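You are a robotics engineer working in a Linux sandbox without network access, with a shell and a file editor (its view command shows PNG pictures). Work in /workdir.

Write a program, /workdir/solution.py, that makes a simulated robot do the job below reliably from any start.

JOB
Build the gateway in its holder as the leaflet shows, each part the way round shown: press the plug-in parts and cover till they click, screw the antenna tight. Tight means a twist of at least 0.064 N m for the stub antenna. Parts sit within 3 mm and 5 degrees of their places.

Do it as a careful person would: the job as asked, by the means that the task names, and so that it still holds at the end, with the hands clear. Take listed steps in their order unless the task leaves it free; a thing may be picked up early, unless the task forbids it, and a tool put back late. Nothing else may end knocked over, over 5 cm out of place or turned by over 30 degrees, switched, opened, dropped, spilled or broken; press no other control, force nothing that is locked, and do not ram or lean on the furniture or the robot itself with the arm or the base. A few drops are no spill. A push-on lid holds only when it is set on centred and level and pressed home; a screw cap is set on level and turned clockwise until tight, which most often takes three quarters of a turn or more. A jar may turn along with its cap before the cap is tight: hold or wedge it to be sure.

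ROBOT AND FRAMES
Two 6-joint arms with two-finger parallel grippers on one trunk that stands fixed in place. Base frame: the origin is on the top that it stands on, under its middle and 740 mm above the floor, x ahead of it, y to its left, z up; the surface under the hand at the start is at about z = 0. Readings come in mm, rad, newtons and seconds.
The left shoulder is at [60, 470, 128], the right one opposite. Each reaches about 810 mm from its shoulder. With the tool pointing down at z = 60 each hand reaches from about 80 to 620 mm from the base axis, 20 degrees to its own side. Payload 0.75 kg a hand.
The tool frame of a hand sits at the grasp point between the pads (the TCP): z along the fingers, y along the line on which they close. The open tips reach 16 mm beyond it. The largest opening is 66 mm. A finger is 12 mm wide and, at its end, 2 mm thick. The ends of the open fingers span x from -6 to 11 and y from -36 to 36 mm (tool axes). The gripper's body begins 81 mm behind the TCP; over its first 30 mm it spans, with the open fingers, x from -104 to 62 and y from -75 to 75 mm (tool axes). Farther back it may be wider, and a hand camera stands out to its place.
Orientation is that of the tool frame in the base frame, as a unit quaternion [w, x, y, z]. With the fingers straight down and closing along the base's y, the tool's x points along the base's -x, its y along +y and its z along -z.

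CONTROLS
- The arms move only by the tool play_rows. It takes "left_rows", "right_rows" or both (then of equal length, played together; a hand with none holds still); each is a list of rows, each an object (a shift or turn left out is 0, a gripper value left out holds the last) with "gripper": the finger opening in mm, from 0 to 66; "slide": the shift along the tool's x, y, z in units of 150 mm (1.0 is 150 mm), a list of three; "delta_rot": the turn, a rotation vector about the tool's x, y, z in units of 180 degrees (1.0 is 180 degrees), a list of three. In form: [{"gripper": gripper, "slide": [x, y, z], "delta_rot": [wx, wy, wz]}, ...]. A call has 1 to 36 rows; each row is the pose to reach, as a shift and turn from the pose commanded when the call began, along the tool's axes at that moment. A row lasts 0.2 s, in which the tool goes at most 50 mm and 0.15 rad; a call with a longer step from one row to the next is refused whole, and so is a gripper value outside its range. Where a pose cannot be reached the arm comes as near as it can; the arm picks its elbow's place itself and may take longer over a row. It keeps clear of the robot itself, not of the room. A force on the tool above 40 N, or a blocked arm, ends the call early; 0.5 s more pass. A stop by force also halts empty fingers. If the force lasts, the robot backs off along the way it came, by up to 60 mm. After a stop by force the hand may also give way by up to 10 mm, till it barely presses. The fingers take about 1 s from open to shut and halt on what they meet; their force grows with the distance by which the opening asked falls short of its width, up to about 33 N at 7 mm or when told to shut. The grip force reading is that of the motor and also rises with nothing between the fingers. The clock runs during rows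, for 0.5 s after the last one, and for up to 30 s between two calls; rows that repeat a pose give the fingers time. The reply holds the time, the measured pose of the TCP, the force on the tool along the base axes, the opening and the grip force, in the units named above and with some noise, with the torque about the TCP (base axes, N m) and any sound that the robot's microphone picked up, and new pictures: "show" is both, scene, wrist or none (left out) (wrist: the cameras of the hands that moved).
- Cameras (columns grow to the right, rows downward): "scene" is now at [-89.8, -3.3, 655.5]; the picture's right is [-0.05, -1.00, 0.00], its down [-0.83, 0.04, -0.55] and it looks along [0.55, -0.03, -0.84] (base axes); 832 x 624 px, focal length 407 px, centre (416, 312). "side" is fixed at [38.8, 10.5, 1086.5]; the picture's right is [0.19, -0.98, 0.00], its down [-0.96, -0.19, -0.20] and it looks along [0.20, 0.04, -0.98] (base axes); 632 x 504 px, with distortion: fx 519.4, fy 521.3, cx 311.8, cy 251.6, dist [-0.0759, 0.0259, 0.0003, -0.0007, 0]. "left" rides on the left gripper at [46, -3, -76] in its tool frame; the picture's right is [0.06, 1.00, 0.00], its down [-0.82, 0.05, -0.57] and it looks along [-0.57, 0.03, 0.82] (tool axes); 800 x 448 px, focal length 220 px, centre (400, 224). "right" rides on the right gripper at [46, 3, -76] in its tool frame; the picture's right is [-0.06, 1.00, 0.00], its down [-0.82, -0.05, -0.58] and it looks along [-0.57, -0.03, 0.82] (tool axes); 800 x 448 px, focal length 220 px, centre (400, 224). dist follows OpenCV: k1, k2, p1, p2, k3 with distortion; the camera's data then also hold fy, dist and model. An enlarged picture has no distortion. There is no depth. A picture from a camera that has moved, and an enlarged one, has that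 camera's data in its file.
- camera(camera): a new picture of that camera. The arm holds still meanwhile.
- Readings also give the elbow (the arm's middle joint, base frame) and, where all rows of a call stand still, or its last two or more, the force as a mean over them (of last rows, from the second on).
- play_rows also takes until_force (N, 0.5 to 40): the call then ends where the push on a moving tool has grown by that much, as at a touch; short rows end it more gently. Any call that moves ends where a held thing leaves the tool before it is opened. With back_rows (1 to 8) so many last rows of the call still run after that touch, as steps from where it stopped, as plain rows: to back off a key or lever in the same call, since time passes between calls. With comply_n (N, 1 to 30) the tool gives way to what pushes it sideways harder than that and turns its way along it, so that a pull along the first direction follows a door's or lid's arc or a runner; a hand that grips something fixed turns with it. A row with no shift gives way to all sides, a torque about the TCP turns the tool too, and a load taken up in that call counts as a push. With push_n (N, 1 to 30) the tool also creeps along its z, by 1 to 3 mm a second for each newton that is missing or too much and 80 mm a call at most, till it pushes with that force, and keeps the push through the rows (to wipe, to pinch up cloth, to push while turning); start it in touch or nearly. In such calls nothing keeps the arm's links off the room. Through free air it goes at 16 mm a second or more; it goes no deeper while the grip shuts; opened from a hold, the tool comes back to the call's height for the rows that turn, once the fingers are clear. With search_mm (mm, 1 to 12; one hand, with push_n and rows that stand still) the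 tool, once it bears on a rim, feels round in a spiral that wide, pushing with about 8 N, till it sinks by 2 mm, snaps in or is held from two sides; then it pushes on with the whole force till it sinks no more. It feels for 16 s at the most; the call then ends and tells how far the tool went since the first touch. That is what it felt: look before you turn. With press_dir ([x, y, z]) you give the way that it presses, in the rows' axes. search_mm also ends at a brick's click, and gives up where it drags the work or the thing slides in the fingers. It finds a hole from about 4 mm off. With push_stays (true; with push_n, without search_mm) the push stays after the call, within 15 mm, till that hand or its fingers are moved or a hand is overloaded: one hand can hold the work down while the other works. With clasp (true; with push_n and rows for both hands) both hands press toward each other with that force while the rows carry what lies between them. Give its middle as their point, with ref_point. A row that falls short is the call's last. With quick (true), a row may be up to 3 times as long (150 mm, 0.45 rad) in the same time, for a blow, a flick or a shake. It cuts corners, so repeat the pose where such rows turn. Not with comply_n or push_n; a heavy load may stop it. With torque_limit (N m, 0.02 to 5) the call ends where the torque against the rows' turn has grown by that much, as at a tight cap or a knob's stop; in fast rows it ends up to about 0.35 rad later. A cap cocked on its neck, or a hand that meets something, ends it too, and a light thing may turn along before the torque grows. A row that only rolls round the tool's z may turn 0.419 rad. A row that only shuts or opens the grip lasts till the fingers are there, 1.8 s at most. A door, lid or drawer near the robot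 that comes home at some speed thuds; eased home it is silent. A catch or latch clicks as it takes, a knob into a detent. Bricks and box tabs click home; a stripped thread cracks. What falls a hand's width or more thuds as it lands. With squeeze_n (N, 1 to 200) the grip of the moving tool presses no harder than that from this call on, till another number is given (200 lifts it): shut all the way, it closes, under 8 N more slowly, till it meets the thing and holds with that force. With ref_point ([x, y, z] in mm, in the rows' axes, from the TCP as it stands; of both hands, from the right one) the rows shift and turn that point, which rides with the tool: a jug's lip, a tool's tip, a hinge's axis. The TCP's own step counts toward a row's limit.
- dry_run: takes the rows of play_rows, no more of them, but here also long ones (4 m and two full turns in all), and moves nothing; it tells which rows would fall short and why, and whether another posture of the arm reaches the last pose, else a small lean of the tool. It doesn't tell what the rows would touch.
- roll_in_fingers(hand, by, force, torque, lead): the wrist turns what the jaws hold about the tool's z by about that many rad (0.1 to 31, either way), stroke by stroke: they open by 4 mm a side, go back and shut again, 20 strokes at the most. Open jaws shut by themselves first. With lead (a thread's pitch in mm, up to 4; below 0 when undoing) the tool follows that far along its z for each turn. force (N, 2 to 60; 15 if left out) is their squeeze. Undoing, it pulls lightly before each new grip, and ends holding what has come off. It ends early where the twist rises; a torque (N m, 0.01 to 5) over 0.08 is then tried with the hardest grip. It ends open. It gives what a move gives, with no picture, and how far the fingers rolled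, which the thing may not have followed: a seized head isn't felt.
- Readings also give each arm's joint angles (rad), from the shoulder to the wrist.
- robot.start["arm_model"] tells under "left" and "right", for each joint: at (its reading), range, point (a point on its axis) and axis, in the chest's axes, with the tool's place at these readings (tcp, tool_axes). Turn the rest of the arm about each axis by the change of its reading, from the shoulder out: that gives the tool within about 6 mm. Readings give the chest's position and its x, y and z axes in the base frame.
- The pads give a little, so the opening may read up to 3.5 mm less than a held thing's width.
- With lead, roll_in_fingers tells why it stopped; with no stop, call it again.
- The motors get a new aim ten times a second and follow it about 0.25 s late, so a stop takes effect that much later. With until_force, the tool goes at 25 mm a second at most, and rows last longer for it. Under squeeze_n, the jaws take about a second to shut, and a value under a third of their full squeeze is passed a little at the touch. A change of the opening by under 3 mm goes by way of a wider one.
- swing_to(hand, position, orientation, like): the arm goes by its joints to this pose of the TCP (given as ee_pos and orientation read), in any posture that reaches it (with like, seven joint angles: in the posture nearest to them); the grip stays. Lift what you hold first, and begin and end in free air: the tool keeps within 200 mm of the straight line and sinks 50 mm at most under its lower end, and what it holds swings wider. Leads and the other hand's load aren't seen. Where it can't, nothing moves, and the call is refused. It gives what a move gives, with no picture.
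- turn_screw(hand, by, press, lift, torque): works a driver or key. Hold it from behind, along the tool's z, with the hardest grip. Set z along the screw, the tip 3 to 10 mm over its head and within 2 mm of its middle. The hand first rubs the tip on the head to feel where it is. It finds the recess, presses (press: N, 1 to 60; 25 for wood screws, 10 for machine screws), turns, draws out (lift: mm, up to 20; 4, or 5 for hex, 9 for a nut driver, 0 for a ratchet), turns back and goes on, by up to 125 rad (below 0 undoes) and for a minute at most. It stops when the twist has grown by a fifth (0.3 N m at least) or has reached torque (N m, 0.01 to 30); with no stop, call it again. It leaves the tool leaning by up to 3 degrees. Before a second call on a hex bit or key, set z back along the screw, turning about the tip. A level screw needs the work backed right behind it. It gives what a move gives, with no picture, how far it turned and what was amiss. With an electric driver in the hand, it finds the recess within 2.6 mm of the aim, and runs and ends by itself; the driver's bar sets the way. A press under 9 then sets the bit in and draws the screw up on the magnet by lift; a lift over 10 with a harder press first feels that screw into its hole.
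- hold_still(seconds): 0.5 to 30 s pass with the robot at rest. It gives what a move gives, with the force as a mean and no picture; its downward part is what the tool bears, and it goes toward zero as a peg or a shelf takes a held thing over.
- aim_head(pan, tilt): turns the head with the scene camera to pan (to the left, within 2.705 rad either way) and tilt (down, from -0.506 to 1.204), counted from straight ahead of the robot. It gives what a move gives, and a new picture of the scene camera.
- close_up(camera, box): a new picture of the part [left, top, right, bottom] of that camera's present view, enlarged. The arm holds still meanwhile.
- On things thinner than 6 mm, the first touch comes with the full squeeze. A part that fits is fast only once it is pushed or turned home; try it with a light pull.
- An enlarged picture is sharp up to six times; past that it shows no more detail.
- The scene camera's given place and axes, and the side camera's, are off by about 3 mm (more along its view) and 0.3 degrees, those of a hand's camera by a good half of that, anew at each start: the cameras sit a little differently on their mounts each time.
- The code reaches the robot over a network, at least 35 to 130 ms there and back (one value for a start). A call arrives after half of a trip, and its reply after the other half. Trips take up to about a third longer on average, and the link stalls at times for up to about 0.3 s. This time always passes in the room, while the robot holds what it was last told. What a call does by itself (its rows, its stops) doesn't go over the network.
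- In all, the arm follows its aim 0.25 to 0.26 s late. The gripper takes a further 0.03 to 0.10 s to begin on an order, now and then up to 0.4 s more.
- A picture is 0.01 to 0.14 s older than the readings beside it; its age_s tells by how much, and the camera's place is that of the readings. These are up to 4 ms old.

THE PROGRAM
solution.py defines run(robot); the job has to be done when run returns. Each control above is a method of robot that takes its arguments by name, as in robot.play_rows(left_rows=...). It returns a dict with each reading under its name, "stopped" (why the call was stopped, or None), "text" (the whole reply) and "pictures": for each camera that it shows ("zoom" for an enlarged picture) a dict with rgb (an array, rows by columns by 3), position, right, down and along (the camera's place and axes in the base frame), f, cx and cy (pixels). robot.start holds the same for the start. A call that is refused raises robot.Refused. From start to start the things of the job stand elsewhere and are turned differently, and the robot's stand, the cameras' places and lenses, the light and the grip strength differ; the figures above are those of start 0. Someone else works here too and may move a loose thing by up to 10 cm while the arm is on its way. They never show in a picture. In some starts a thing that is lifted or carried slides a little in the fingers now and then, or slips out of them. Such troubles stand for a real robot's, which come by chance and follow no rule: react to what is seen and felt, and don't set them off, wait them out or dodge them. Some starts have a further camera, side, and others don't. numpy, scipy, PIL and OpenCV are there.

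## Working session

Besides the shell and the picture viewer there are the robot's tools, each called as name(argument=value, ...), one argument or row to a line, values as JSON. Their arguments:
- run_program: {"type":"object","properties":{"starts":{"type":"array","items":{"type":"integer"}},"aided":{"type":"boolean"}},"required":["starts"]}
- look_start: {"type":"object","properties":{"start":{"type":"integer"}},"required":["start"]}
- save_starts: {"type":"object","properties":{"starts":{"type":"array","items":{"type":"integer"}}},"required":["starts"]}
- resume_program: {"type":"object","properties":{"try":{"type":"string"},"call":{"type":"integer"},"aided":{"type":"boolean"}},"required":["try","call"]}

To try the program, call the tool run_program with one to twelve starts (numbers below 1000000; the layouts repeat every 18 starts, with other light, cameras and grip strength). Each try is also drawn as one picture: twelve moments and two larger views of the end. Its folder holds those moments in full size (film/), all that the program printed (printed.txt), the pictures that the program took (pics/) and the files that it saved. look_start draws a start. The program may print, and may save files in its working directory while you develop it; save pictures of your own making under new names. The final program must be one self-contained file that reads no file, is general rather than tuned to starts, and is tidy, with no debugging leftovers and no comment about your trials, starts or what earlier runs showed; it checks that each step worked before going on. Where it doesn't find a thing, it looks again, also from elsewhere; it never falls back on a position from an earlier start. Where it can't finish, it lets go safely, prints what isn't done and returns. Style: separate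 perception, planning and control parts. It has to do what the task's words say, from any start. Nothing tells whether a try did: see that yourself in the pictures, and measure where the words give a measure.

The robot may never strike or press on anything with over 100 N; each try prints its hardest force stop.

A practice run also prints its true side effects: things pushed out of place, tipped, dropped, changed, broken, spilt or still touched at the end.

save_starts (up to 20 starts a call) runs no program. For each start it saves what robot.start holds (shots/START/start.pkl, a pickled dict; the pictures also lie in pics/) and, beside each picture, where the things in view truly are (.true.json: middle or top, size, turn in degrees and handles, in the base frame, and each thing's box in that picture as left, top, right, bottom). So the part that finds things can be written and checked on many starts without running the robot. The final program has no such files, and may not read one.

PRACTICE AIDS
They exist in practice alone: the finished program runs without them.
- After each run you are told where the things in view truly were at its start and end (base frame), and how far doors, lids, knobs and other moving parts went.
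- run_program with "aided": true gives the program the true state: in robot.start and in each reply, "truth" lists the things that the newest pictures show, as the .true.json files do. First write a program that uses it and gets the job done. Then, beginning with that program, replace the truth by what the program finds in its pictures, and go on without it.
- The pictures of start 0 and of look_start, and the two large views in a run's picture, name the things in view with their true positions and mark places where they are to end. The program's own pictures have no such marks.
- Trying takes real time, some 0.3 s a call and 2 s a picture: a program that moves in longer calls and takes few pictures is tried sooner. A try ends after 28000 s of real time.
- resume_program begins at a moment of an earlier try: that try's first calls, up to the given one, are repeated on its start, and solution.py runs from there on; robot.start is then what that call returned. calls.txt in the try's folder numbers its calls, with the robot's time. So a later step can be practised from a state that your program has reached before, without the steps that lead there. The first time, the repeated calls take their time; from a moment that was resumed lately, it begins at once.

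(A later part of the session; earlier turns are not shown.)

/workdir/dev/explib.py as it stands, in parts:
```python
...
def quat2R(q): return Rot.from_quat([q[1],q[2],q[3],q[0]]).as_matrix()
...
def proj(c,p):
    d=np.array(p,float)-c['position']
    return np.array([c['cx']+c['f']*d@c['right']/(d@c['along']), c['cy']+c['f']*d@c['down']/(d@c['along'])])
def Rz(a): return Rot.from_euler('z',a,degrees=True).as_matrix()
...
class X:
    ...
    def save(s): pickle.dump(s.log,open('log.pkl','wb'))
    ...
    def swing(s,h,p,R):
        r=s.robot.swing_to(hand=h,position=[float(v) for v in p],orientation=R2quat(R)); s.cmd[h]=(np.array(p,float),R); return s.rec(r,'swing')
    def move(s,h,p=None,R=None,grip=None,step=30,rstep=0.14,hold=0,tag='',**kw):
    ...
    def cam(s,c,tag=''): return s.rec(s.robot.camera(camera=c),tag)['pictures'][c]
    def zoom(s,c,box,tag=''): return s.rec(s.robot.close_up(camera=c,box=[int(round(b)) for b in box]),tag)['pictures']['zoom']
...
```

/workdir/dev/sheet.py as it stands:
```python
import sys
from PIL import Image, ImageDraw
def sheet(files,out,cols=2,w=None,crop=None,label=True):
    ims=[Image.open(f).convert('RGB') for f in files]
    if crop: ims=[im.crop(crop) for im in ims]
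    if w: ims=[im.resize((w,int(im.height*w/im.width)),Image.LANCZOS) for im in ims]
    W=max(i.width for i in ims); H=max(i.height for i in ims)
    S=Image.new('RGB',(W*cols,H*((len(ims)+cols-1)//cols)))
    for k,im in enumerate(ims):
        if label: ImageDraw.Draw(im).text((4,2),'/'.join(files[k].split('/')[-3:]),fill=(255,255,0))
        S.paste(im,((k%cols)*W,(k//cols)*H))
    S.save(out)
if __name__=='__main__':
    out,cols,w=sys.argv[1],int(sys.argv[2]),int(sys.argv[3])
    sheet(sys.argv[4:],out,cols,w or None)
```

```bash
cd /workdir; d=$(ls -d runs/* | tail -1); cut -c1-140 $d/printed.txt; ls $d/pics
```

```text
 t 4.0 pos [126.8 268.4 163.5] err [ 0.8  0.4 -2.5] rot [ 0.92  0.34 -0.23] F [2.5, -3.2, 2.0] gap 65.9 0.1
 t 5.6 pos [117.6 267.8  64.8] err [ 1.6 -0.2 -1.2] rot [ 0.46  0.   -0.23] F [2.1, -0.9, 2.4] gap 65.9 0.1
real 8.186850786209106
still t 7.0 pos [117.5 267.9  64.6] err [ 1.5 -0.1 -1.4] rot [ 0.46  0.11 -0.23] F [2.0, -0.5, 3.5] gap 65.9 0.0
still t 8.1 pos [117.4 268.1  64.5] err [ 1.4  0.1 -1.5] rot [ 0.46  0.11 -0.23] F [1.2, -0.5, 2.6] gap 65.9 0.1
still t 9.2 pos [117.3 268.2  64.3] err [ 1.3  0.2 -1.7] rot [ 0.46  0.11 -0.23] F [1.0, 0.6, 2.1] gap 65.9 0.0
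ax0 1 t 10.1 pos [117.3 268.3  64.3] err [ 0.6  0.3 -1.7] rot [ 0.46  0.11 -0.23] F [1.6, -0.1, 3.1] gap 65.9 0.1
ax0 1 t 10.9 pos [117.5 268.4  64.2] err [ 0.1  0.4 -1.8] rot [ 0.46  0.11 -0.23] F [0.2, -1.0, 2.8] gap 65.9 0.1
ax0 1 t 11.7 pos [117.4 268.7  64.1] err [-0.7  0.7 -1.9] rot [ 0.46  0.11 -0.23] F [-0.6, -1.6, 0.5] gap 65.9 0.0
ax0 1 t 12.6 pos [117.4 268.8  64.1] err [-1.4  0.8 -1.9] rot [ 0.46  0.11 -0.23] F [-0.9, -0.9, 1.0] gap 65.9 0.1
ax0 1 t 13.4 pos [117.9 269.   64.1] err [-1.6  1.  -1.9] rot [ 0.46  0.11 -0.34] F [-1.6, -1.5, 0.3] gap 65.9 0.0
ax0 1 t 14.2 pos [118.4 269.2  64.1] err [-1.8  1.2 -1.9] rot [ 0.57  0.11 -0.23] F [-1.0, -0.7, 0.9] gap 65.9 0.0
ax0 -1 t 15.1 pos [118.4 269.3  64. ] err [-1.1  1.3 -2. ] rot [ 0.57  0.11 -0.23] F [0.5, -2.2, 0.4] gap 65.9 0.1
ax0 -1 t 15.9 pos [118.4 269.3  63.9] err [-0.4  1.3 -2.1] rot [ 0.57  0.11 -0.23] F [0.7, -0.3, 1.1] gap 65.9 0.1
ax0 -1 t 16.8 pos [118.3 269.4  63.9] err [ 0.2  1.4 -2.1] rot [ 0.57  0.11 -0.23] F [0.8, -0.9, 1.7] gap 65.9 0.1
ax0 -1 t 17.6 pos [118.3 269.4  63.9] err [ 0.9  1.4 -2.1] rot [ 0.57  0.11 -0.23] F [0.9, 0.0, 0.5] gap 65.9 0.1
ax0 -1 t 18.4 pos [118.1 269.4  63.8] err [ 1.4  1.4 -2.2] rot [ 0.57  0.11 -0.23] F [1.2, -1.6, 1.3] gap 65.9 0.0
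ax0 -1 t 19.3 pos [117.8 269.4  63.7] err [ 1.8  1.4 -2.3] rot [ 0.57  0.11 -0.23] F [1.3, -1.2, 1.1] gap 65.9 0.1
ax0 -1 t 20.1 pos [116.6 269.1  63.5] err [ 1.3  1.1 -2.5] rot [ 0.69  0.11 -0.23] F [2.1, -2.9, 0.9] gap 65.9 0.1
ax0 -1 t 20.9 pos [115.5 269.6  63.2] err [ 0.9  1.6 -2.8] rot [ 0.8   0.23 -0.23] F [2.7, -3.7, -0.7] gap 65.9 0.1
ax0 -1 t 21.8 pos [115.5 269.7  63.1] err [ 1.6  1.7 -2.9] rot [ 0.8   0.23 -0.23] F [2.2, -4.2, -0.2] gap 65.9 0.1
ax0 -1 t 22.6 pos [114.2 269.6  62.7] err [ 1.   1.6 -3.3] rot [ 0.8   0.23 -0.23] F [2.1, -3.2, 0.7] gap 65.9 0.0
ax0 -1 t 23.4 pos [114.1 269.8  63. ] err [ 1.6  1.8 -3. ] rot [ 0.69  0.23 -0.23] F [2.2, -5.6, -0.6] gap 65.9 0.0
ax0 -1 t 24.3 pos [113.1 269.8  63.6] err [ 1.3  1.8 -2.4] rot [ 0.69  0.23 -0.23] F [2.6, -4.5, -1.1] gap 65.9 0.0
ax0 1 t 25.1 pos [113.1 269.9  63.5] err [ 0.6  1.9 -2.5] rot [ 0.69  0.23 -0.23] F [1.1, -1.3, 1.0] gap 65.9 0.0
ax0 1 t 25.9 pos [113.1 270.   63.5] err [-0.1  2.  -2.5] rot [ 0.69  0.23 -0.23] F [1.3, -1.1, 1.1] gap 65.9 0.1
ax0 1 t 26.8 pos [113.1 270.   63.4] err [-0.8  2.  -2.6] rot [ 0.69  0.11 -0.23] F [-0.9, -0.7, 0.9] gap 65.9 0.1
ax0 1 t 27.6 pos [113.1 270.   63.4] err [-1.5  2.  -2.6] rot [ 0.69  0.23 -0.23] F [-0.4, -0.7, 1.2] gap 65.9 0.0
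ax0 1 t 28.5 pos [113.1 270.3  63.4] err [-2.2  2.3 -2.6] rot [ 0.69  0.23 -0.34] F [-0.7, -0.3, -0.1] gap 65.9 0.1
ax0 1 t 29.3 pos [114.1 270.5  63.2] err [-1.9  2.5 -2.8] rot [ 0.69  0.23 -0.34] F [-0.9, 0.8, -1.5] gap 65.9 0.0
ax1 1 t 30.1 pos [114.1 270.5  63.2] err [-1.9  1.8 -2.8] rot [ 0.69  0.23 -0.34] F [-1.4, 0.7, -0.1] gap 65.9 0.0
ax1 1 t 31.0 pos [114.1 270.5  63.2] err [-1.9  1.1 -2.8] rot [ 0.8   0.23 -0.34] F [0.5, -2.3, -1.0] gap 65.9 0.1
ax1 1 t 31.8 pos [114.5 270.8  63.2] err [-1.5  0.7 -2.8] rot [ 0.8   0.23 -0.34] F [-1.4, -3.7, -1.4] gap 65.9 0.0
ax1 1 t 32.6 pos [114.7 271.3  63.3] err [-1.3  0.5 -2.7] rot [ 0.8   0.23 -0.34] F [-1.2, -3.9, -0.9] gap 65.9 0.0
ax1 1 t 33.5 pos [114.7 271.4  63.3] err [-1.3 -0.1 -2.7] rot [ 0.8   0.23 -0.34] F [-0.7, -3.8, -0.8] gap 65.9 0.1
ax1 1 t 34.3 pos [114.8 272.5  64.1] err [-1.2  0.3 -1.9] rot [ 0.69  0.23 -0.34] F [-0.9, -5.5, 0.1] gap 65.9 0.0
ax1 -1 t 35.1 pos [115.2 272.9  64. ] err [-0.8  1.4 -2. ] rot [ 0.69  0.23 -0.34] F [-0.4, -2.3, 1.4] gap 65.9 0.0
ax1 -1 t 36.0 pos [115.3 272.8  63.9] err [-0.7  2.  -2.1] rot [ 0.69  0.23 -0.34] F [0.6, -0.6, 2.0] gap 65.9 0.1
ax1 -1 t 36.8 pos [115.5 272.7  63.7] err [-0.5  2.6 -2.3] rot [ 0.57  0.23 -0.34] F [-0.6, 1.0, 0.3] gap 65.9 0.1
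ax1 -1 t 37.6 pos [115.5 272.7  63.7] err [-0.5  3.3 -2.3] rot [ 0.57  0.23 -0.34] F [-0.7, 1.2, 1.0] gap 65.9 0.0
ax1 -1 t 38.5 pos [115.5 272.8  62.9] err [-0.5  4.1 -3.1] rot [ 0.8   0.23 -0.34] F [0.0, 3.0, -0.6] gap 65.9 0.1
ax1 -1 t 39.4 pos [115.5 272.8  62.5] err [-0.5  4.8 -3.5] rot [ 0.92  0.23 -0.34] F [0.4, 3.6, 0.3] gap 65.9 0.1
ax1 -1 t 40.2 pos [115.5 272.7  62.5] err [-0.5  5.4 -3.5] rot [ 0.92  0.23 -0.34] F [-0.6, 4.1, 0.2] gap 65.9 0.0
ax1 -1 t 41.0 pos [115.5 272.7  61.8] err [-0.5  6.1 -4.2] rot [ 1.15  0.34 -0.23] F [0.5, 4.5, -0.3] gap 65.9 0.1
ax1 -1 t 41.8 pos [115.5 272.6  61.8] err [-0.5  6.7 -4.2] rot [ 1.15  0.34 -0.23] F [0.1, 5.6, -0.1] gap 65.9 0.0
ax1 -1 t 42.7 pos [114.6 271.6  61.7] err [-1.4  6.4 -4.3] rot [ 1.15  0.34 -0.23] F [-0.9, 4.3, -1.2] gap 65.9 0.0
ax1 -1 t 43.5 pos [115.1 270.2  62.4] err [-0.9  5.7 -3.6] rot [ 1.03  0.34 -0.23] F [0.3, 5.0, -0.5] gap 65.9 0.0
ax1 -1 t 44.4 pos [115.2 270.   62. ] err [-0.8  6.2 -4. ] rot [ 1.15  0.34 -0.23] F [-1.5, 4.7, 0.0] gap 65.9 0.0
ax1 1 t 45.2 pos [115.2 269.8  62. ] err [-0.8  5.3 -4. ] rot [ 1.15  0.34 -0.23] F [-0.2, 4.9, 0.8] gap 65.9 0.0
ax1 1 t 46.1 pos [115.2 269.7  62.3] err [-0.8  4.5 -3.7] rot [ 1.15  0.34 -0.23] F [-0.3, 2.1, -0.8] gap 65.9 0.1
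ax1 1 t 46.9 pos [115.2 269.6  62.4] err [-0.8  3.7 -3.6] rot [ 1.03  0.34 -0.23] F [-0.1, 0.5, -1.8] gap 65.9 0.1
ax1 1 t 47.7 pos [115.2 269.6  62.4] err [-0.8  3.  -3.6] rot [ 1.03  0.34 -0.23] F [0.4, -2.3, -1.0] gap 65.9 0.0
ax1 1 t 48.6 pos [115.2 269.6  62.5] err [-0.8  2.3 -3.5] rot [ 1.03  0.34 -0.23] F [0.0, -2.7, -2.5] gap 65.9 0.0
ax1 1 t 49.4 pos [115.1 269.2  62.7] err [-0.9  1.2 -3.3] rot [ 0.92  0.23 -0.23] F [0.6, -4.1, -1.1] gap 65.9 0.0
ax2 1 t 50.2 pos [115.1 269.6  62.8] err [-0.9  1.6 -3.9] rot [ 1.03  0.34 -0.23] F [1.1, -4.0, -1.6] gap 65.9 0.1
ax2 1 t 51.1 pos [115.  270.6  63.7] err [-1.   2.6 -3.7] rot [ 1.03  0.34 -0.23] F [0.6, -2.9, -2.5] gap 65.9 0.1
ax2 1 t 51.9 pos [114.9 270.6  63.8] err [-1.1  2.6 -4.3] rot [ 1.03  0.34 -0.23] F [-0.4, -2.2, -1.4] gap 65.9 0.0
ax2 1 t 52.8 pos [114.7 271.3  64. ] err [-1.3  3.3 -4.8] rot [ 1.15  0.34 -0.23] F [0.4, -1.5, -2.7] gap 65.9 0.1
ax2 1 t 53.6 pos [114.6 271.6  64.7] err [-1.4  3.6 -4.8] rot [ 1.15  0.34 -0.23] F [-0.3, -1.9, -2.3] gap 65.9 0.0
ax2 1 t 54.4 pos [114.6 271.6  64.7] err [-1.4  3.6 -5.5] rot [ 1.15  0.34 -0.23] F [0.3, -1.9, -2.7] gap 65.9 0.0
ax2 -1 t 55.3 pos [114.6 271.6  64.7] err [-1.4  3.6 -4.8] rot [ 1.15  0.34 -0.23] F [-1.4, -0.3, -1.2] gap 65.9 0.1
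ax2 -1 t 56.1 pos [114.9 271.1  65. ] err [-1.1  3.1 -3.8] rot [ 0.92  0.23 -0.23] F [-0.9, -0.7, 1.2] gap 65.9 0.0
ax2 -1 t 57.0 pos [114.9 271.   65. ] err [-1.1  3.  -3.1] rot [ 0.92  0.23 -0.23] F [-0.3, 0.1, -0.6] gap 65.9 0.1
ax2 -1 t 57.8 pos [114.9 271.   65. ] err [-1.1  3.  -2.4] rot [ 0.92  0.23 -0.23] F [-0.9, 0.9, 0.1] gap 65.9 0.1
ax2 -1 t 58.6 pos [115.1 269.8  65.1] err [-0.9  1.8 -1.6] rot [ 0.69  0.23 -0.23] F [-0.3, 0.1, 1.0] gap 65.9 0.0
ax2 -1 t 59.5 pos [115.5 269.   64.3] err [-0.5  1.  -1.7] rot [ 0.46  0.11 -0.23] F [0.3, 1.5, 2.2] gap 65.9 0.0
ax2 -1 t 60.3 pos [115.6 268.9  64.3] err [-0.4  0.9 -1. ] rot [ 0.46  0.11 -0.23] F [-0.2, 1.0, 2.0] gap 65.9 0.1
ax2 -1 t 61.1 pos [115.6 268.8  64.2] err [-0.4  0.8 -0.4] rot [ 0.46  0.11 -0.23] F [-0.8, -1.7, 1.8] gap 65.9 0.0
ax2 -1 t 62.0 pos [115.6 268.6  63.3] err [-0.4  0.6 -0.6] rot [ 0.34  0.11 -0.23] F [-1.2, -0.4, 2.9] gap 65.9 0.1
ax2 -1 t 62.8 pos [115.7 268.5  62.8] err [-0.3  0.5 -0.4] rot [ 0.46  0.11 -0.23] F [-0.3, -0.5, 1.8] gap 65.9 0.1
ax2 -1 t 63.6 pos [115.5 269.   62.1] err [-0.5  1.  -0.4] rot [ 0.46  0.11 -0.23] F [-1.4, -1.3, 2.0] gap 65.9 0.0
ax2 -1 t 64.5 pos [115.9 268.5  61.5] err [-0.1  0.5 -0.3] rot [ 0.46  0.11 -0.23] F [-1.1, 0.0, 3.5] gap 65.9 0.0
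ax2 1 t 65.3 pos [115.7 269.3  61.5] err [-0.3  1.3 -1. ] rot [ 0.46  0.11 -0.23] F [-0.8, -0.8, 1.1] gap 65.9 0.0
ax2 1 t 66.1 pos [115.6 269.5  61.5] err [-0.4  1.5 -1.7] rot [ 0.57  0.11 -0.23] F [0.1, -2.6, 0.4] gap 65.9 0.1
ax2 1 t 67.0 pos [115.3 270.1  61.2] err [-0.7  2.1 -2.7] rot [ 0.8   0.23 -0.23] F [1.1, -2.0, -1.5] gap 65.9 0.1
ax2 1 t 67.8 pos [115.  271.   61.4] err [-1.   3.  -3.2] rot [ 1.03  0.34 -0.23] F [0.7, -3.1, -2.3] gap 65.9 0.1
ax2 1 t 68.7 pos [115.  271.   61.4] err [-1.   3.  -3.9] rot [ 1.03  0.34 -0.23] F [0.9, -3.1, -1.4] gap 65.9 0.0
ax2 1 t 69.5 pos [114.7 271.9  61.2] err [-1.3  3.9 -4.8] rot [ 1.26  0.34 -0.23] F [-1.0, -1.8, -2.8] gap 65.9 0.1
real 75.43934059143066
 t 70.7 pos [115.  271.9  61.4] err [-1.   3.9 -4.6] rot [ 1.26  0.23 -0.34] F [0.9, -0.5, -3.7] gap 40.0 0.2
 t 71.9 pos [115.2 272.   61.5] err [-0.8  4.  -4.5] rot [1.26 0.23 0.  ] F [0.1, -1.0, -2.3] gap 20.0 0.0
 t 73.1 pos [115.1 270.6  62.4] err [-0.9  2.6 -3.6] rot [ 0.8   0.34 -0.11] F [-1.0, -4.0, -1.6] gap 9.9 0.2
 t 74.2 pos [115.7 270.5  63.2] err [-0.3  2.5 -2.8] rot [ 0.57  0.23 -0.11] F [-1.0, -4.0, -0.1] gap 0.0 26.1
000_left.json
000_left.png
000_right.json
000_right.png
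000_scene.json
000_scene.png
000_side.json
000_side.png
005_left.json
005_left.png
006_zoom.json
006_zoom.png
095_left.json
095_left.png
097_left.json
097_left.png
100_left.json
100_left.png
102_left.json
102_left.png
103_zoom.json
103_zoom.png
```

```bash
cd /workdir; d=runs/005_start0/pics; python3 dev/sheet.py view/a.png 2 0 $d/005_left.png $d/006_zoom.png $d/095_left.png $d/097_left.png $d/102_left.png $d/103_zoom.png; cat $d/005_left.json $d/006_zoom.json $d/103_zoom.json
```

```text
{"position": [71.5, 264.1, 141.5], "right": [-0.0575, 0.9983, 0.0061], "down": [0.8172, 0.0436, 0.5746], "along": [0.5734, 0.038, -0.8184], "f": 220.1, "cx": 400.0, "cy": 224.0, "age_s": 0.039}{"position": [71.5, 264.1, 141.5], "right": [-0.0575, 0.9983, 0.0061], "down": [0.8173, 0.0435, 0.5746], "along": [0.5734, 0.0381, -0.8184], "f": 438.3, "cx": 400.0, "cy": 386.3, "age_s": 0.022}{"position": [69.8, 266.5, 140.0], "right": [-0.0584, 0.9983, 0.0104], "down": [0.8184, 0.0419, 0.5731], "along": [0.5717, 0.0421, -0.8194], "f": 986.1, "cx": 400.0, "cy": 331.5, "age_s": 0.051}
```

View /workdir/view/a.png

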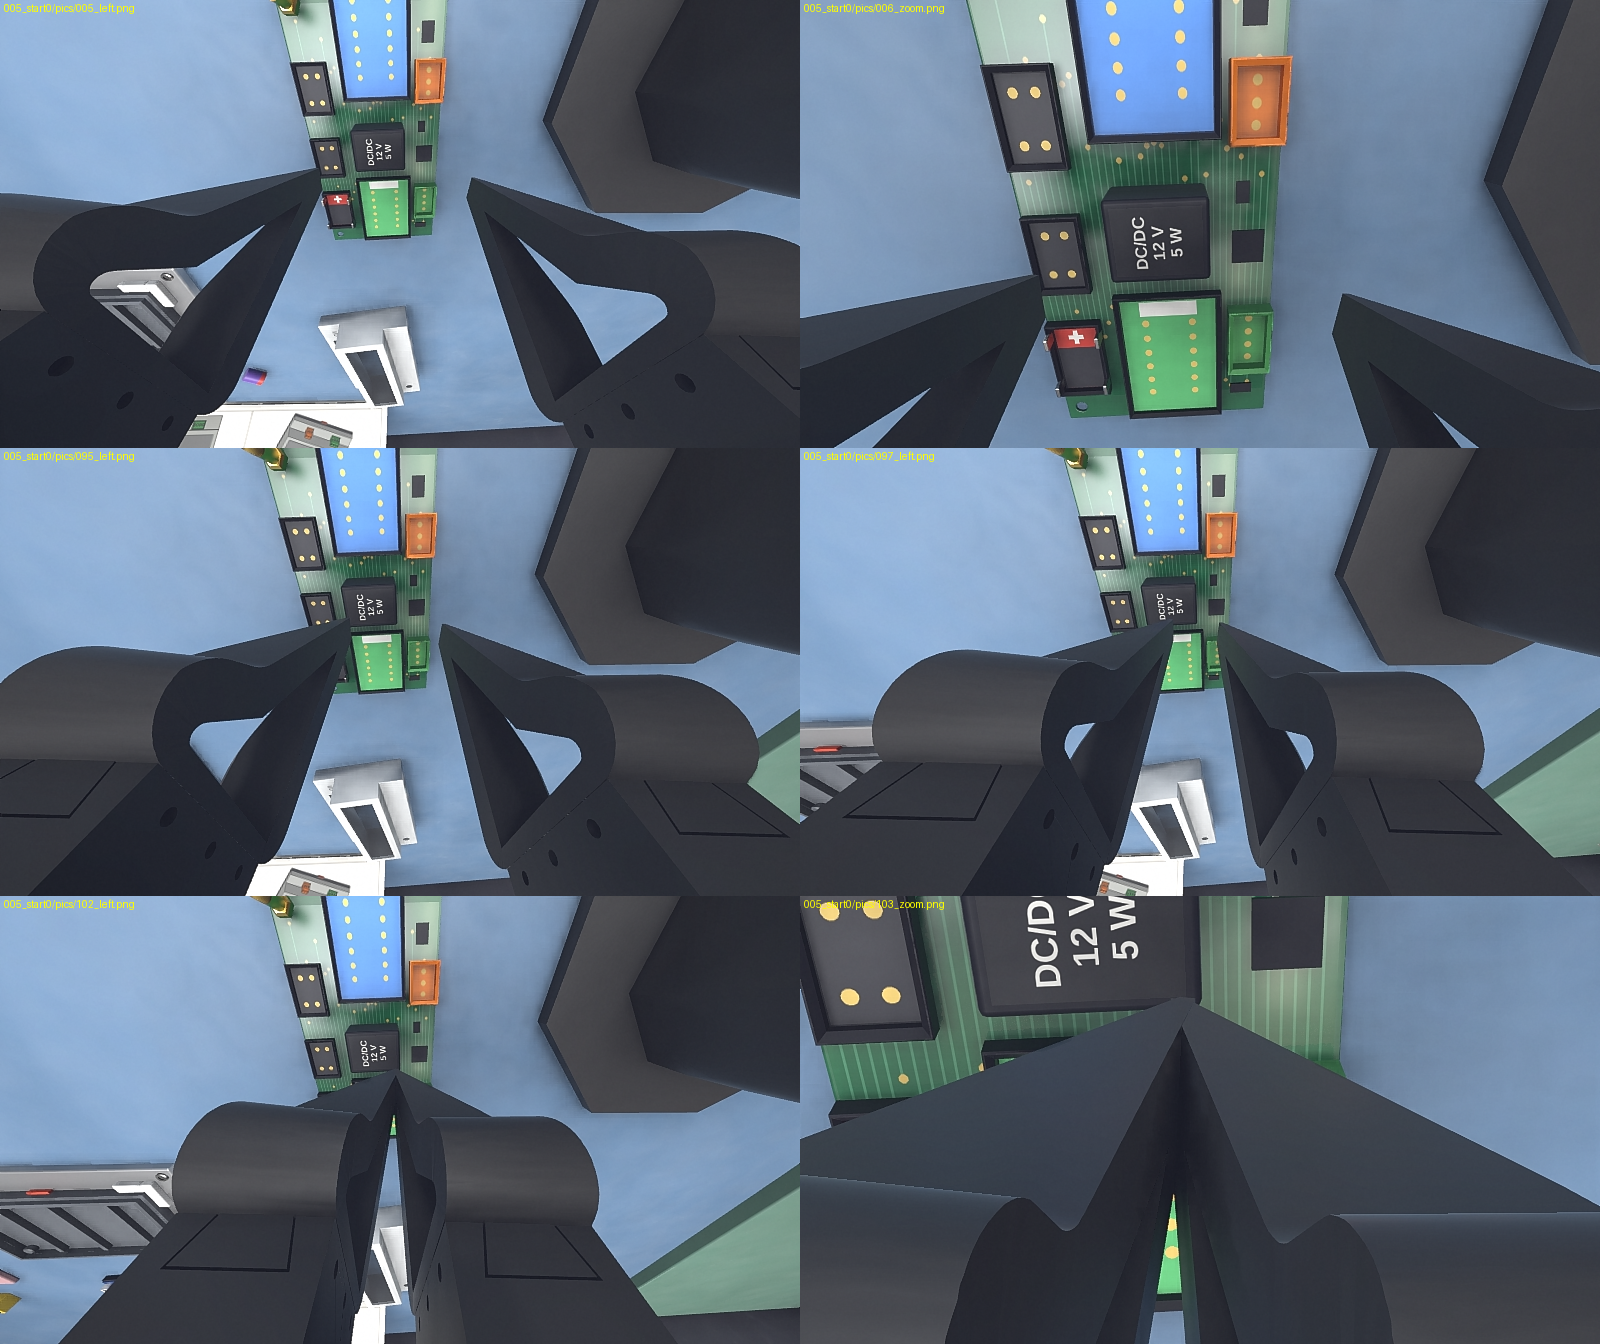

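```bash
cd /workdir; cat >> dev/explib.py <<'EOF'
class Kin:
    J=[0,1,3,4,5,6]
    def __init__(s,start,h):
        m=start['arm_model'][h]; o=np.array(start['chest position'],float)
        s.at=np.array(m['at'])[s.J]; s.lim=np.array(m['range'])[s.J]
        s.pt=np.array(m['point'])[s.J]+o; s.ax=np.array(m['axis'])[s.J]; s.ax/=np.linalg.norm(s.ax,axis=1)[:,None]
        s.p0=np.array(m['tcp'])+o; s.R0=Rot.from_matrix(np.array(m['tool_axes']).T).as_matrix()
    def fk(s,q,jac=False):
        R=np.eye(3); t=np.zeros(3); A=[];P=[]
        Rs=Rot.from_rotvec(s.ax*(q-s.at)[:,None]).as_matrix()
        for i in range(6):
            A.append(R@s.ax[i]); P.append(R@s.pt[i]+t)
            t=t+R@(s.pt[i]-Rs[i]@s.pt[i]); R=R@Rs[i]
        p=R@s.p0+t; Rt=R@s.R0
        if not jac: return p,Rt
        A=np.array(A); return p,Rt,np.vstack([np.cross(A,p-np.array(P)).T,A.T])
    def ik(s,p,R,q):
        q=np.array(q,float)
        W=np.diag([1,1,1,150,150,150.])
        for _ in range(60):
            pc,Rc,J=s.fk(q,True); e=W@np.r_[p-pc,Rot.from_matrix(R@Rc.T).as_rotvec()]
            if np.abs(e).max()<1e-3: break
            J=W@J; d=np.linalg.solve(J.T@J+4*np.eye(6),J.T@e); q+=d*min(1,0.5/np.abs(d).max())
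        return q,np.abs(e).max()
EOF
cat > dev/t1.py <<'EOF'
from explib import *
s=pickle.load(open('../shots/0/start.pkl','rb'))
k=Kin(s,'left')
L=pickle.load(open('../runs/005_start0/log.pkl','rb'))
np.set_printoptions(precision=1,suppress=True,linewidth=200)
q0=None
for e in L[1::3]:
    r=e['r']; q=np.array(r['left_joint angles'])[k.J]
    p,R=k.fk(q)
    qq,_=k.ik(np.array(r['left_ee_pos']),quat2R(r['left_orientation']),q)
    qc,_=k.ik(*e['cmd']['left'],q)
    if q0 is None: q0=q; print(q)
    print(p-r['left_ee_pos'],(qq-q)*1000,'q',(q-q0)*1000,'cmd-q',(qc-q)*1000)
EOF
cd dev; python3 t1.py
```

```text
[ 1.3 -0.5  2.2  0.   1.4  1.2]
[-0.2  0.1  0.4] [-1.8  0.7  0.8  1.4 -1.8 -1.9] q [0. 0. 0. 0. 0. 0.] cmd-q [  2.9 -12.8   2.1   0.8  -6.6   6.9]
[ 0.  -0.2  0.2] [ 1.2  1.3 -0.3 -1.7  1.3  0.4] q [  42.  135.  253.    0. -400.   44.] cmd-q [ 6.2 -9.3  3.9  0.9  0.1  7.9]
[0.1 0.1 0.2] [ 0.3  1.3 -0.2  0.6 -0.2 -1.9] q [  42.  135.  255.    0. -400.   44.] cmd-q [ 6.2 -9.3  1.9  0.9  0.1  7.9]
[-0.2  0.3 -0.1] [-0.8  0.1 -0.4  0.6 -0.8 -3. ] q [  42.  135.  257.    0. -400.   44.] cmd-q [-3.4 -7.3 -1.8  0.9 -0.2 -1.7]
[-0.3  0.4 -0.1] [-0.5  0.8 -1.  -0.2 -1.  -0.3] q [  37.  135.  257.    0. -398.   37.] cmd-q [-8.  -5.1 -3.6  0.9 -2.6 -4.3]
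[-0.2  0.2  0.1] [-0.3  0.5  0.1 -0.2 -1.7 -0.1] q [  37.  135.  257.    0. -398.   37.] cmd-q [ 1.6 -7.3 -1.8  0.9 -2.2  5.3]
[-0.2  0.5  0.1] [-0.   0.5 -0.1 -0.1 -2.5 -0.8] q [  39.  135.  258.    0. -398.   40.] cmd-q [ 9.2 -9.3 -1.1  0.9 -1.9 11.9]
[-0.1  0.3  0.2] [-0.7  1.8 -0.8  1.  -0.8 -3.1] q [  49.  135.  260.    0. -398.   51.] cmd-q [  8.9 -11.3  -1.4   0.9  -1.6  10.5]
[-0.2  0.   0. ] [-2.3  0.6 -0.4  1.8  0.1 -5.2] q [  61.  131.  262.    0. -398.   63.] cmd-q [ 6.6 -9.3 -1.8  0.9 -1.3  8.3]
[-0.4  0.6 -0.3] [-0.7  0.  -1.1 -0.5 -1.2 -2.3] q [  61.  131.  264.    0. -398.   63.] cmd-q [-3.1 -7.3 -5.4  0.9 -1.6 -1.5]
[-0.2  0.2  0.3] [-1.8  2.1 -0.3  1.7 -1.5 -3.6] q [  55.  129.  264.    0. -398.   54.] cmd-q [-6.8 -3.3 -7.1  0.9 -1.9 -2.1]
[-0.3  0.4  0.4] [-1.5  2.8 -0.9  1.  -1.7 -1.9] q [  53.  129.  264.    0. -396.   51.] cmd-q [ -7.5 -10.7  -1.    0.9  -2.7  -1.8]
[-0.2  0.5 -0.3] [-1.6  0.6 -1.8  1.6  0.5 -4.3] q [  49.  122.  269.    0. -395.   49.] cmd-q [ -6.3 -11.    0.1   0.9  -2.4  -2.6]
[-0.3  0.3  0.1] [-2.6  0.1  0.1  2.2 -1.9 -5.7] q [  46.  122.  269.    0. -396.   46.] cmd-q [-0.5 -3.7 -6.   0.9 -2.7  3.2]
[-0.4  0.5  0. ] [-1.2  0.9 -0.7  0.3 -2.1 -3.2] q [  46.  128.  269.    0. -396.   46.] cmd-q [  2.2  -2.3 -12.1   0.9  -3.9   5.9]
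[-0.1 -0.   0.2] [-1.7  1.6 -0.5  1.3  0.5 -2.3] q [  46.  133.  267.    0. -398.   46.] cmd-q [  4.9  -0.  -16.2   0.9  -3.1   8.5]
[-0.3  0.4 -0.2] [-2.   0.8 -1.3  1.4  0.1 -2.6] q [  51.  142.  260.    0. -398.   51.] cmd-q [  2.5  -1.8 -15.4   0.9  -4.1   6.1]
[-0.1  0.  -0.1] [-2.  -0.2 -0.1  2.  -0.  -5. ] q [  51.  142.  258.    0. -398.   53.] cmd-q [-0.1 -9.  -7.2  0.9 -3.1  1.5]
[0.1 0.2 0.5] [ 0.2  2.6 -0.3  0.4 -1.1 -1.8] q [  51.  138.  258.    0. -398.   53.] cmd-q [ -2.8 -12.3  -1.1   0.9  -1.9  -1.1]
[-0.1 -0.   0. ] [-1.9 -0.4  0.3  2.  -0.3 -4.9] q [  51.  135.  258.    0. -391.   53.] cmd-q [ -2.8 -14.3  -5.3   0.9   0.3  -1.1]
[-0.  -0.1  0.6] [-1.3  2.1  0.6  1.4 -1.1 -1.9] q [  51.  128.  258.    0. -384.   51.] cmd-q [ -2.8 -12.2  -9.6   0.9   2.4   0.9]
[-0.1 -0.3  0.3] [-1.1  0.5  0.6  0.4  0.  -1.2] q [  51.  128.  258.    0. -388.   51.] cmd-q [-2.8 -7.3 -5.3  0.9 -2.7  0.9]
[-0.2 -0.   0.3] [-1.5  0.8  0.6  0.6 -1.5 -1.7] q [  51.  131.  258.    0. -398.   51.] cmd-q [-2.8 -5.3 -1.1  0.9 -1.9  0.9]
[-0.3  0.2  0.4] [-2.   1.3  0.5  1.3 -2.8 -2.6] q [  51.  133.  260.    0. -403.   51.] cmd-q [-2.8 -2.3  1.1  0.9 -6.1  0.9]
[-0.2  0.4  0.2] [-0.7  2.7 -1.7  0.6 -0.1 -0.9] q [  49.  138.  264.    0. -412.   49.] cmd-q [-0.8 -2.1  1.2  0.9 -6.4  2.8]
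[0.1 0.2 0.5] [-0.3  1.9  0.2  1.  -2.  -0.7] q [  49.  138.  264.    0. -405.   49.] cmd-q [-0.8 -7.3 -2.9  0.9 -4.1  2.9]
[ 0.3 -0.3  0.5] [ 0.4  1.1  1.1  0.7 -0.7  0.1] q [  49.  138.  264.    0. -398.   49.] cmd-q [ -0.8 -12.3  -7.1   0.9  -1.9   2.9]
[-0.   0.1  0.2] [-0.3  0.1  0.7  0.5 -1.9 -2.2] q [  49.  138.  264.   -2. -396.   56.] cmd-q [ -0.8 -12.3  -7.1   2.9  -3.9  -4.1]
[ 0.   0.  -0.1] [-0.9  0.4 -0.8  1.3  1.1 -1.6] q [  48.  135.  264.    2. -402.   49.] cmd-q [ 0.2 -9.3 -7.1 -1.1  2.1  2.9]
[-0.3  0.2  0.3] [-2.7  2.2 -0.5  2.3 -1.4 -2.8] q [  48.  129.  264.    0. -400.   49.] cmd-q [ 0.2 -3.3 -7.1  0.9  0.1  2.9]
```

```bash
cd /workdir; cat > dev/e2.py <<'EOF'
def run(robot):
    x=X(robot); t0=time.time(); K={h:Kin(robot.start,h) for h in('left','right')}
    x.swing('right',[280,-520,300],Rd); x.swing('left',[250,480,300],Rd)
    c=x.cam('scene'); T=x.r['truth'] if 'truth' in x.r else None
    T=robot.start['truth']
    for t in T:
        if t['name'] in('gateway leaflet','kitting mat'): continue
        u=proj(c,t['centre']); w=1.0 if t['size'][0]<100 else 1.25
        x.zoom('scene',[u[0]-69*w,u[1]-52*w,u[0]+69*w,u[1]+52*w],t['name'])
    def views(h,t,dz,yaws,zf,back=0):
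        p=np.array(t['centre']); sh=np.array([60,470 if h=='left' else -470])
        az=np.degrees(np.arctan2(*(p[:2]-sh)[::-1]))
        first=True
        for yw in yaws:
            R=Rz(az+yw)@Rd; q=p+[0,0,dz]-R[:,0]*back
            if first: x.swing(h,q+[0,0,80],R); first=False
            x.move(h,q,R,grip=66,rstep=0.145)
            c=x.cam(h,t['name']); u=proj(c,p)
            for z in zf:
                a,b=400/z,224/z; uu=np.clip(u,[a,b],[800-a,448-b])
                x.zoom(h,[uu[0]-a,uu[1]-b,uu[0]+a,uu[1]+b],t['name'])
        x.move(h,q+[0,0,100])
    for t in T:
        n=t['name']
        if n=='main board': views('left',t,85,[-150,-90,-30,30,90,150],[2.2],-10)
    for t in T:
        n=t['name']
        if n=='gateway cover': views('left',t,95,[-135,-45,45,135],[2],-10)
    for t in T:
        n=t['name']
        if n=='gateway housing': views('left',t,105,[-135,-45,45,135],[1.8],-10)
    x.swing('left',[250,480,300],Rd)
    done=set()
    for t in T:
        n=t['name']
        if n in('radio module','input module','relay','backup cell','signal terminal','power terminal','stub antenna') and n not in done:
            done.add(n)
            views('right',t,75 if n=='stub antenna' else 60,[-135,-45,45,135],[3.5],-25)
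    x.save(); print(time.time()-t0)
EOF
cat dev/explib.py dev/e2.py > solution.py
```

```text
(no output)
```

run_program(
  starts=[0,11],
  aided=true,
)

```text
start 0: the program crashed; ended at 75 s after 78 calls; force stops 0; side effects: none; picture: runs/006_start0/film.png
truly, at the start (base frame, mm): main board middle [116.0, 268.0, 16.0], turned -177.0 degrees; radio module middle [247.0, -271.0, 13.0], turned 177.0 degrees; input module middle [424.0, -56.0, 7.0], turned -85.0 degrees; relay middle [458.0, -233.0, 8.0], turned 176.0 degrees; relay middle [411.0, 48.0, 8.0], turned 66.0 degrees; backup cell middle [413.0, 101.0, 7.0], turned 47.0 degrees; gateway cover middle [366.0, 261.0, 19.0], turned 9.0 degrees; signal terminal middle [449.0, -4.0, 13.0], turned -156.0 degrees; power terminal middle [150.0, -278.0, 13.0], turned 110.0 degrees; stub antenna middle [371.0, -360.0, 35.0], turned -92.0 degrees; gateway housing middle [279.0, 0.0, 16.0], turned -90.0 degrees; gateway leaflet middle [613.0, 55.0, 133.0], turned -96.0 degrees; kitting mat middle [299.0, -282.0, 8.0], turned -92.0 degrees
truly, at the end (base frame, mm): main board middle [116.0, 268.0, 16.0], turned -177.0 degrees; radio module middle [247.0, -271.0, 13.0], turned 177.0 degrees; input module middle [424.0, -56.0, 7.0], turned -85.0 degrees; relay middle [458.0, -233.0, 8.0], turned 176.0 degrees; relay middle [411.0, 48.0, 8.0], turned 66.0 degrees; backup cell middle [413.0, 101.0, 7.0], turned 47.0 degrees; gateway cover middle [366.0, 261.0, 19.0], turned 9.0 degrees; signal terminal middle [449.0, -4.0, 13.0], turned -156.0 degrees; power terminal middle [150.0, -278.0, 13.0], turned 110.0 degrees; stub antenna middle [371.0, -360.0, 35.0], turned -92.0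 degrees; kitting mat middle [299.0, -282.0, 8.0], turned -92.0 degrees; gateway housing middle [279.0, 0.0, 16.0], turned -90.0 degrees
Traceback (most recent call last):
  File "solution.py", line 108, in run
    views('right',t,75 if n=='stub antenna' else 60,[-135,-45,45,135],[3.5],-25)
    ~~~~~^^^^^^^^^^^^^^^^^^^^^^^^^^^^^^^^^^^^^^^^^^^^^^^^^^^^^^^^^^^^^^^^^^^^^^^
  File "solution.py", line 86, in views
    if first: x.swing(h,q+[0,0,80],R); first=False
              ~~~~~~~^^^^^^^^^^^^^^^^
  File "solution.py", line 28, in swing
    r=s.robot.swing_to(hand=h,position=[float(v) for v in p],orientation=R2quat(R)); s.cmd[h]=(np.array(p,float),R); return s.rec(r,'swing')
Refused: it found no way there; nothing moved

start 11: the program crashed; ended at 101 s after 106 calls; force stops 0; side effects: none; picture: runs/006_start11/film.png
truly, at the start (base frame, mm): main board middle [83.0, 231.0, 16.0], turned -139.0 degrees; radio module middle [27.0, -103.0, 7.0], turned 132.0 degrees; input module middle [338.0, -367.0, 7.0], turned -98.0 degrees; relay middle [494.0, -240.0, 8.0], turned -87.0 degrees; relay middle [271.0, -344.0, 8.0], turned -162.0 degrees; backup cell middle [427.0, 12.0, 7.0], turned 144.0 degrees; gateway cover middle [367.0, 408.0, 19.0], turned -123.0 degrees; signal terminal middle [429.0, -50.0, 13.0], turned 3.0 degrees; power terminal middle [230.0, -116.0, 19.0], turned 97.0 degrees; stub antenna middle [348.0, -228.0, 35.0], turned -92.0 degrees; gateway housing middle [279.0, 100.0, 16.0], turned -90.0 degrees; kitting mat middle [275.0, -151.0, 8.0], turned -92.0 degrees; gateway leaflet middle [605.0, 43.0, 133.0], turned -88.0 degrees
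truly, at the end (base frame, mm): main board middle [83.0, 231.0, 16.0], turned -139.0 degrees; radio module middle [27.0, -103.0, 7.0], turned 132.0 degrees; input module middle [338.0, -367.0, 7.0], turned -98.0 degrees; relay middle [494.0, -240.0, 8.0], turned -87.0 degrees; relay middle [271.0, -344.0, 8.0], turned -162.0 degrees; backup cell middle [427.0, 12.0, 7.0], turned 144.0 degrees; gateway cover middle [367.0, 408.0, 19.0], turned -123.0 degrees; signal terminal middle [429.0, -50.0, 13.0], turned 3.0 degrees; power terminal middle [230.0, -116.0, 19.0], turned 97.0 degrees; stub antenna middle [348.0, -228.0, 35.0], turned -92.0 degrees; kitting mat middle [275.0, -151.0, 8.0], turned -92.0 degrees; gateway leaflet middle [605.0, 43.0, 133.0], turned -88.0 degrees; gateway housing middle [279.0, 100.0, 16.0], turned -90.0 degrees
Traceback (most recent call last):
  File "solution.py", line 108, in run
    views('right',t,75 if n=='stub antenna' else 60,[-135,-45,45,135],[3.5],-25)
    ~~~~~^^^^^^^^^^^^^^^^^^^^^^^^^^^^^^^^^^^^^^^^^^^^^^^^^^^^^^^^^^^^^^^^^^^^^^^
  File "solution.py", line 86, in views
    if first: x.swing(h,q+[0,0,80],R); first=False
              ~~~~~~~^^^^^^^^^^^^^^^^
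  File "solution.py", line 28, in swing
    r=s.robot.swing_to(hand=h,position=[float(v) for v in p],orientation=R2quat(R)); s.cmd[h]=(np.array(p,float),R); return s.rec(r,'swing')
Refused: it found no way there; nothing moved
```

```bash
cd /workdir; ls runs; ls runs/006_start0/pics | grep png | tr '\n' ' '
```

```text
002_start7
003_start0
004_start0
004_start7
005_start0
006_start0
006_start11
000_left.png 000_right.png 000_scene.png 000_side.png 003_scene.png 004_zoom.png 005_zoom.png 006_zoom.png 007_zoom.png 008_zoom.png 009_zoom.png 010_zoom.png 011_zoom.png 012_zoom.png 013_zoom.png 014_zoom.png 018_left.png 019_zoom.png 021_left.png 022_zoom.png 025_left.png 026_zoom.png 028_left.png 029_zoom.png 032_left.png 033_zoom.png 035_left.png 036_zoom.png 041_left.png 042_zoom.png 044_left.png 045_zoom.png 048_left.png 049_zoom.png 051_left.png 052_zoom.png 057_left.png 058_zoom.png 060_left.png 061_zoom.png 064_left.png 065_zoom.png 067_left.png 068_zoom.png 074_right.png 075_zoom.png 078_right.png 079_zoom.png 081_right.png 082_zoom.png 085_right.png 086_zoom.png 
```

```bash
cd /workdir; d=runs/006_start0/pics; python3 dev/sheet.py view/a.png 2 0 $d/022_zoom.png $d/029_zoom.png $d/042_zoom.png $d/049_zoom.png $d/058_zoom.png $d/065_zoom.png $d/075_zoom.png $d/082_zoom.png
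```

```text
(no output)
```

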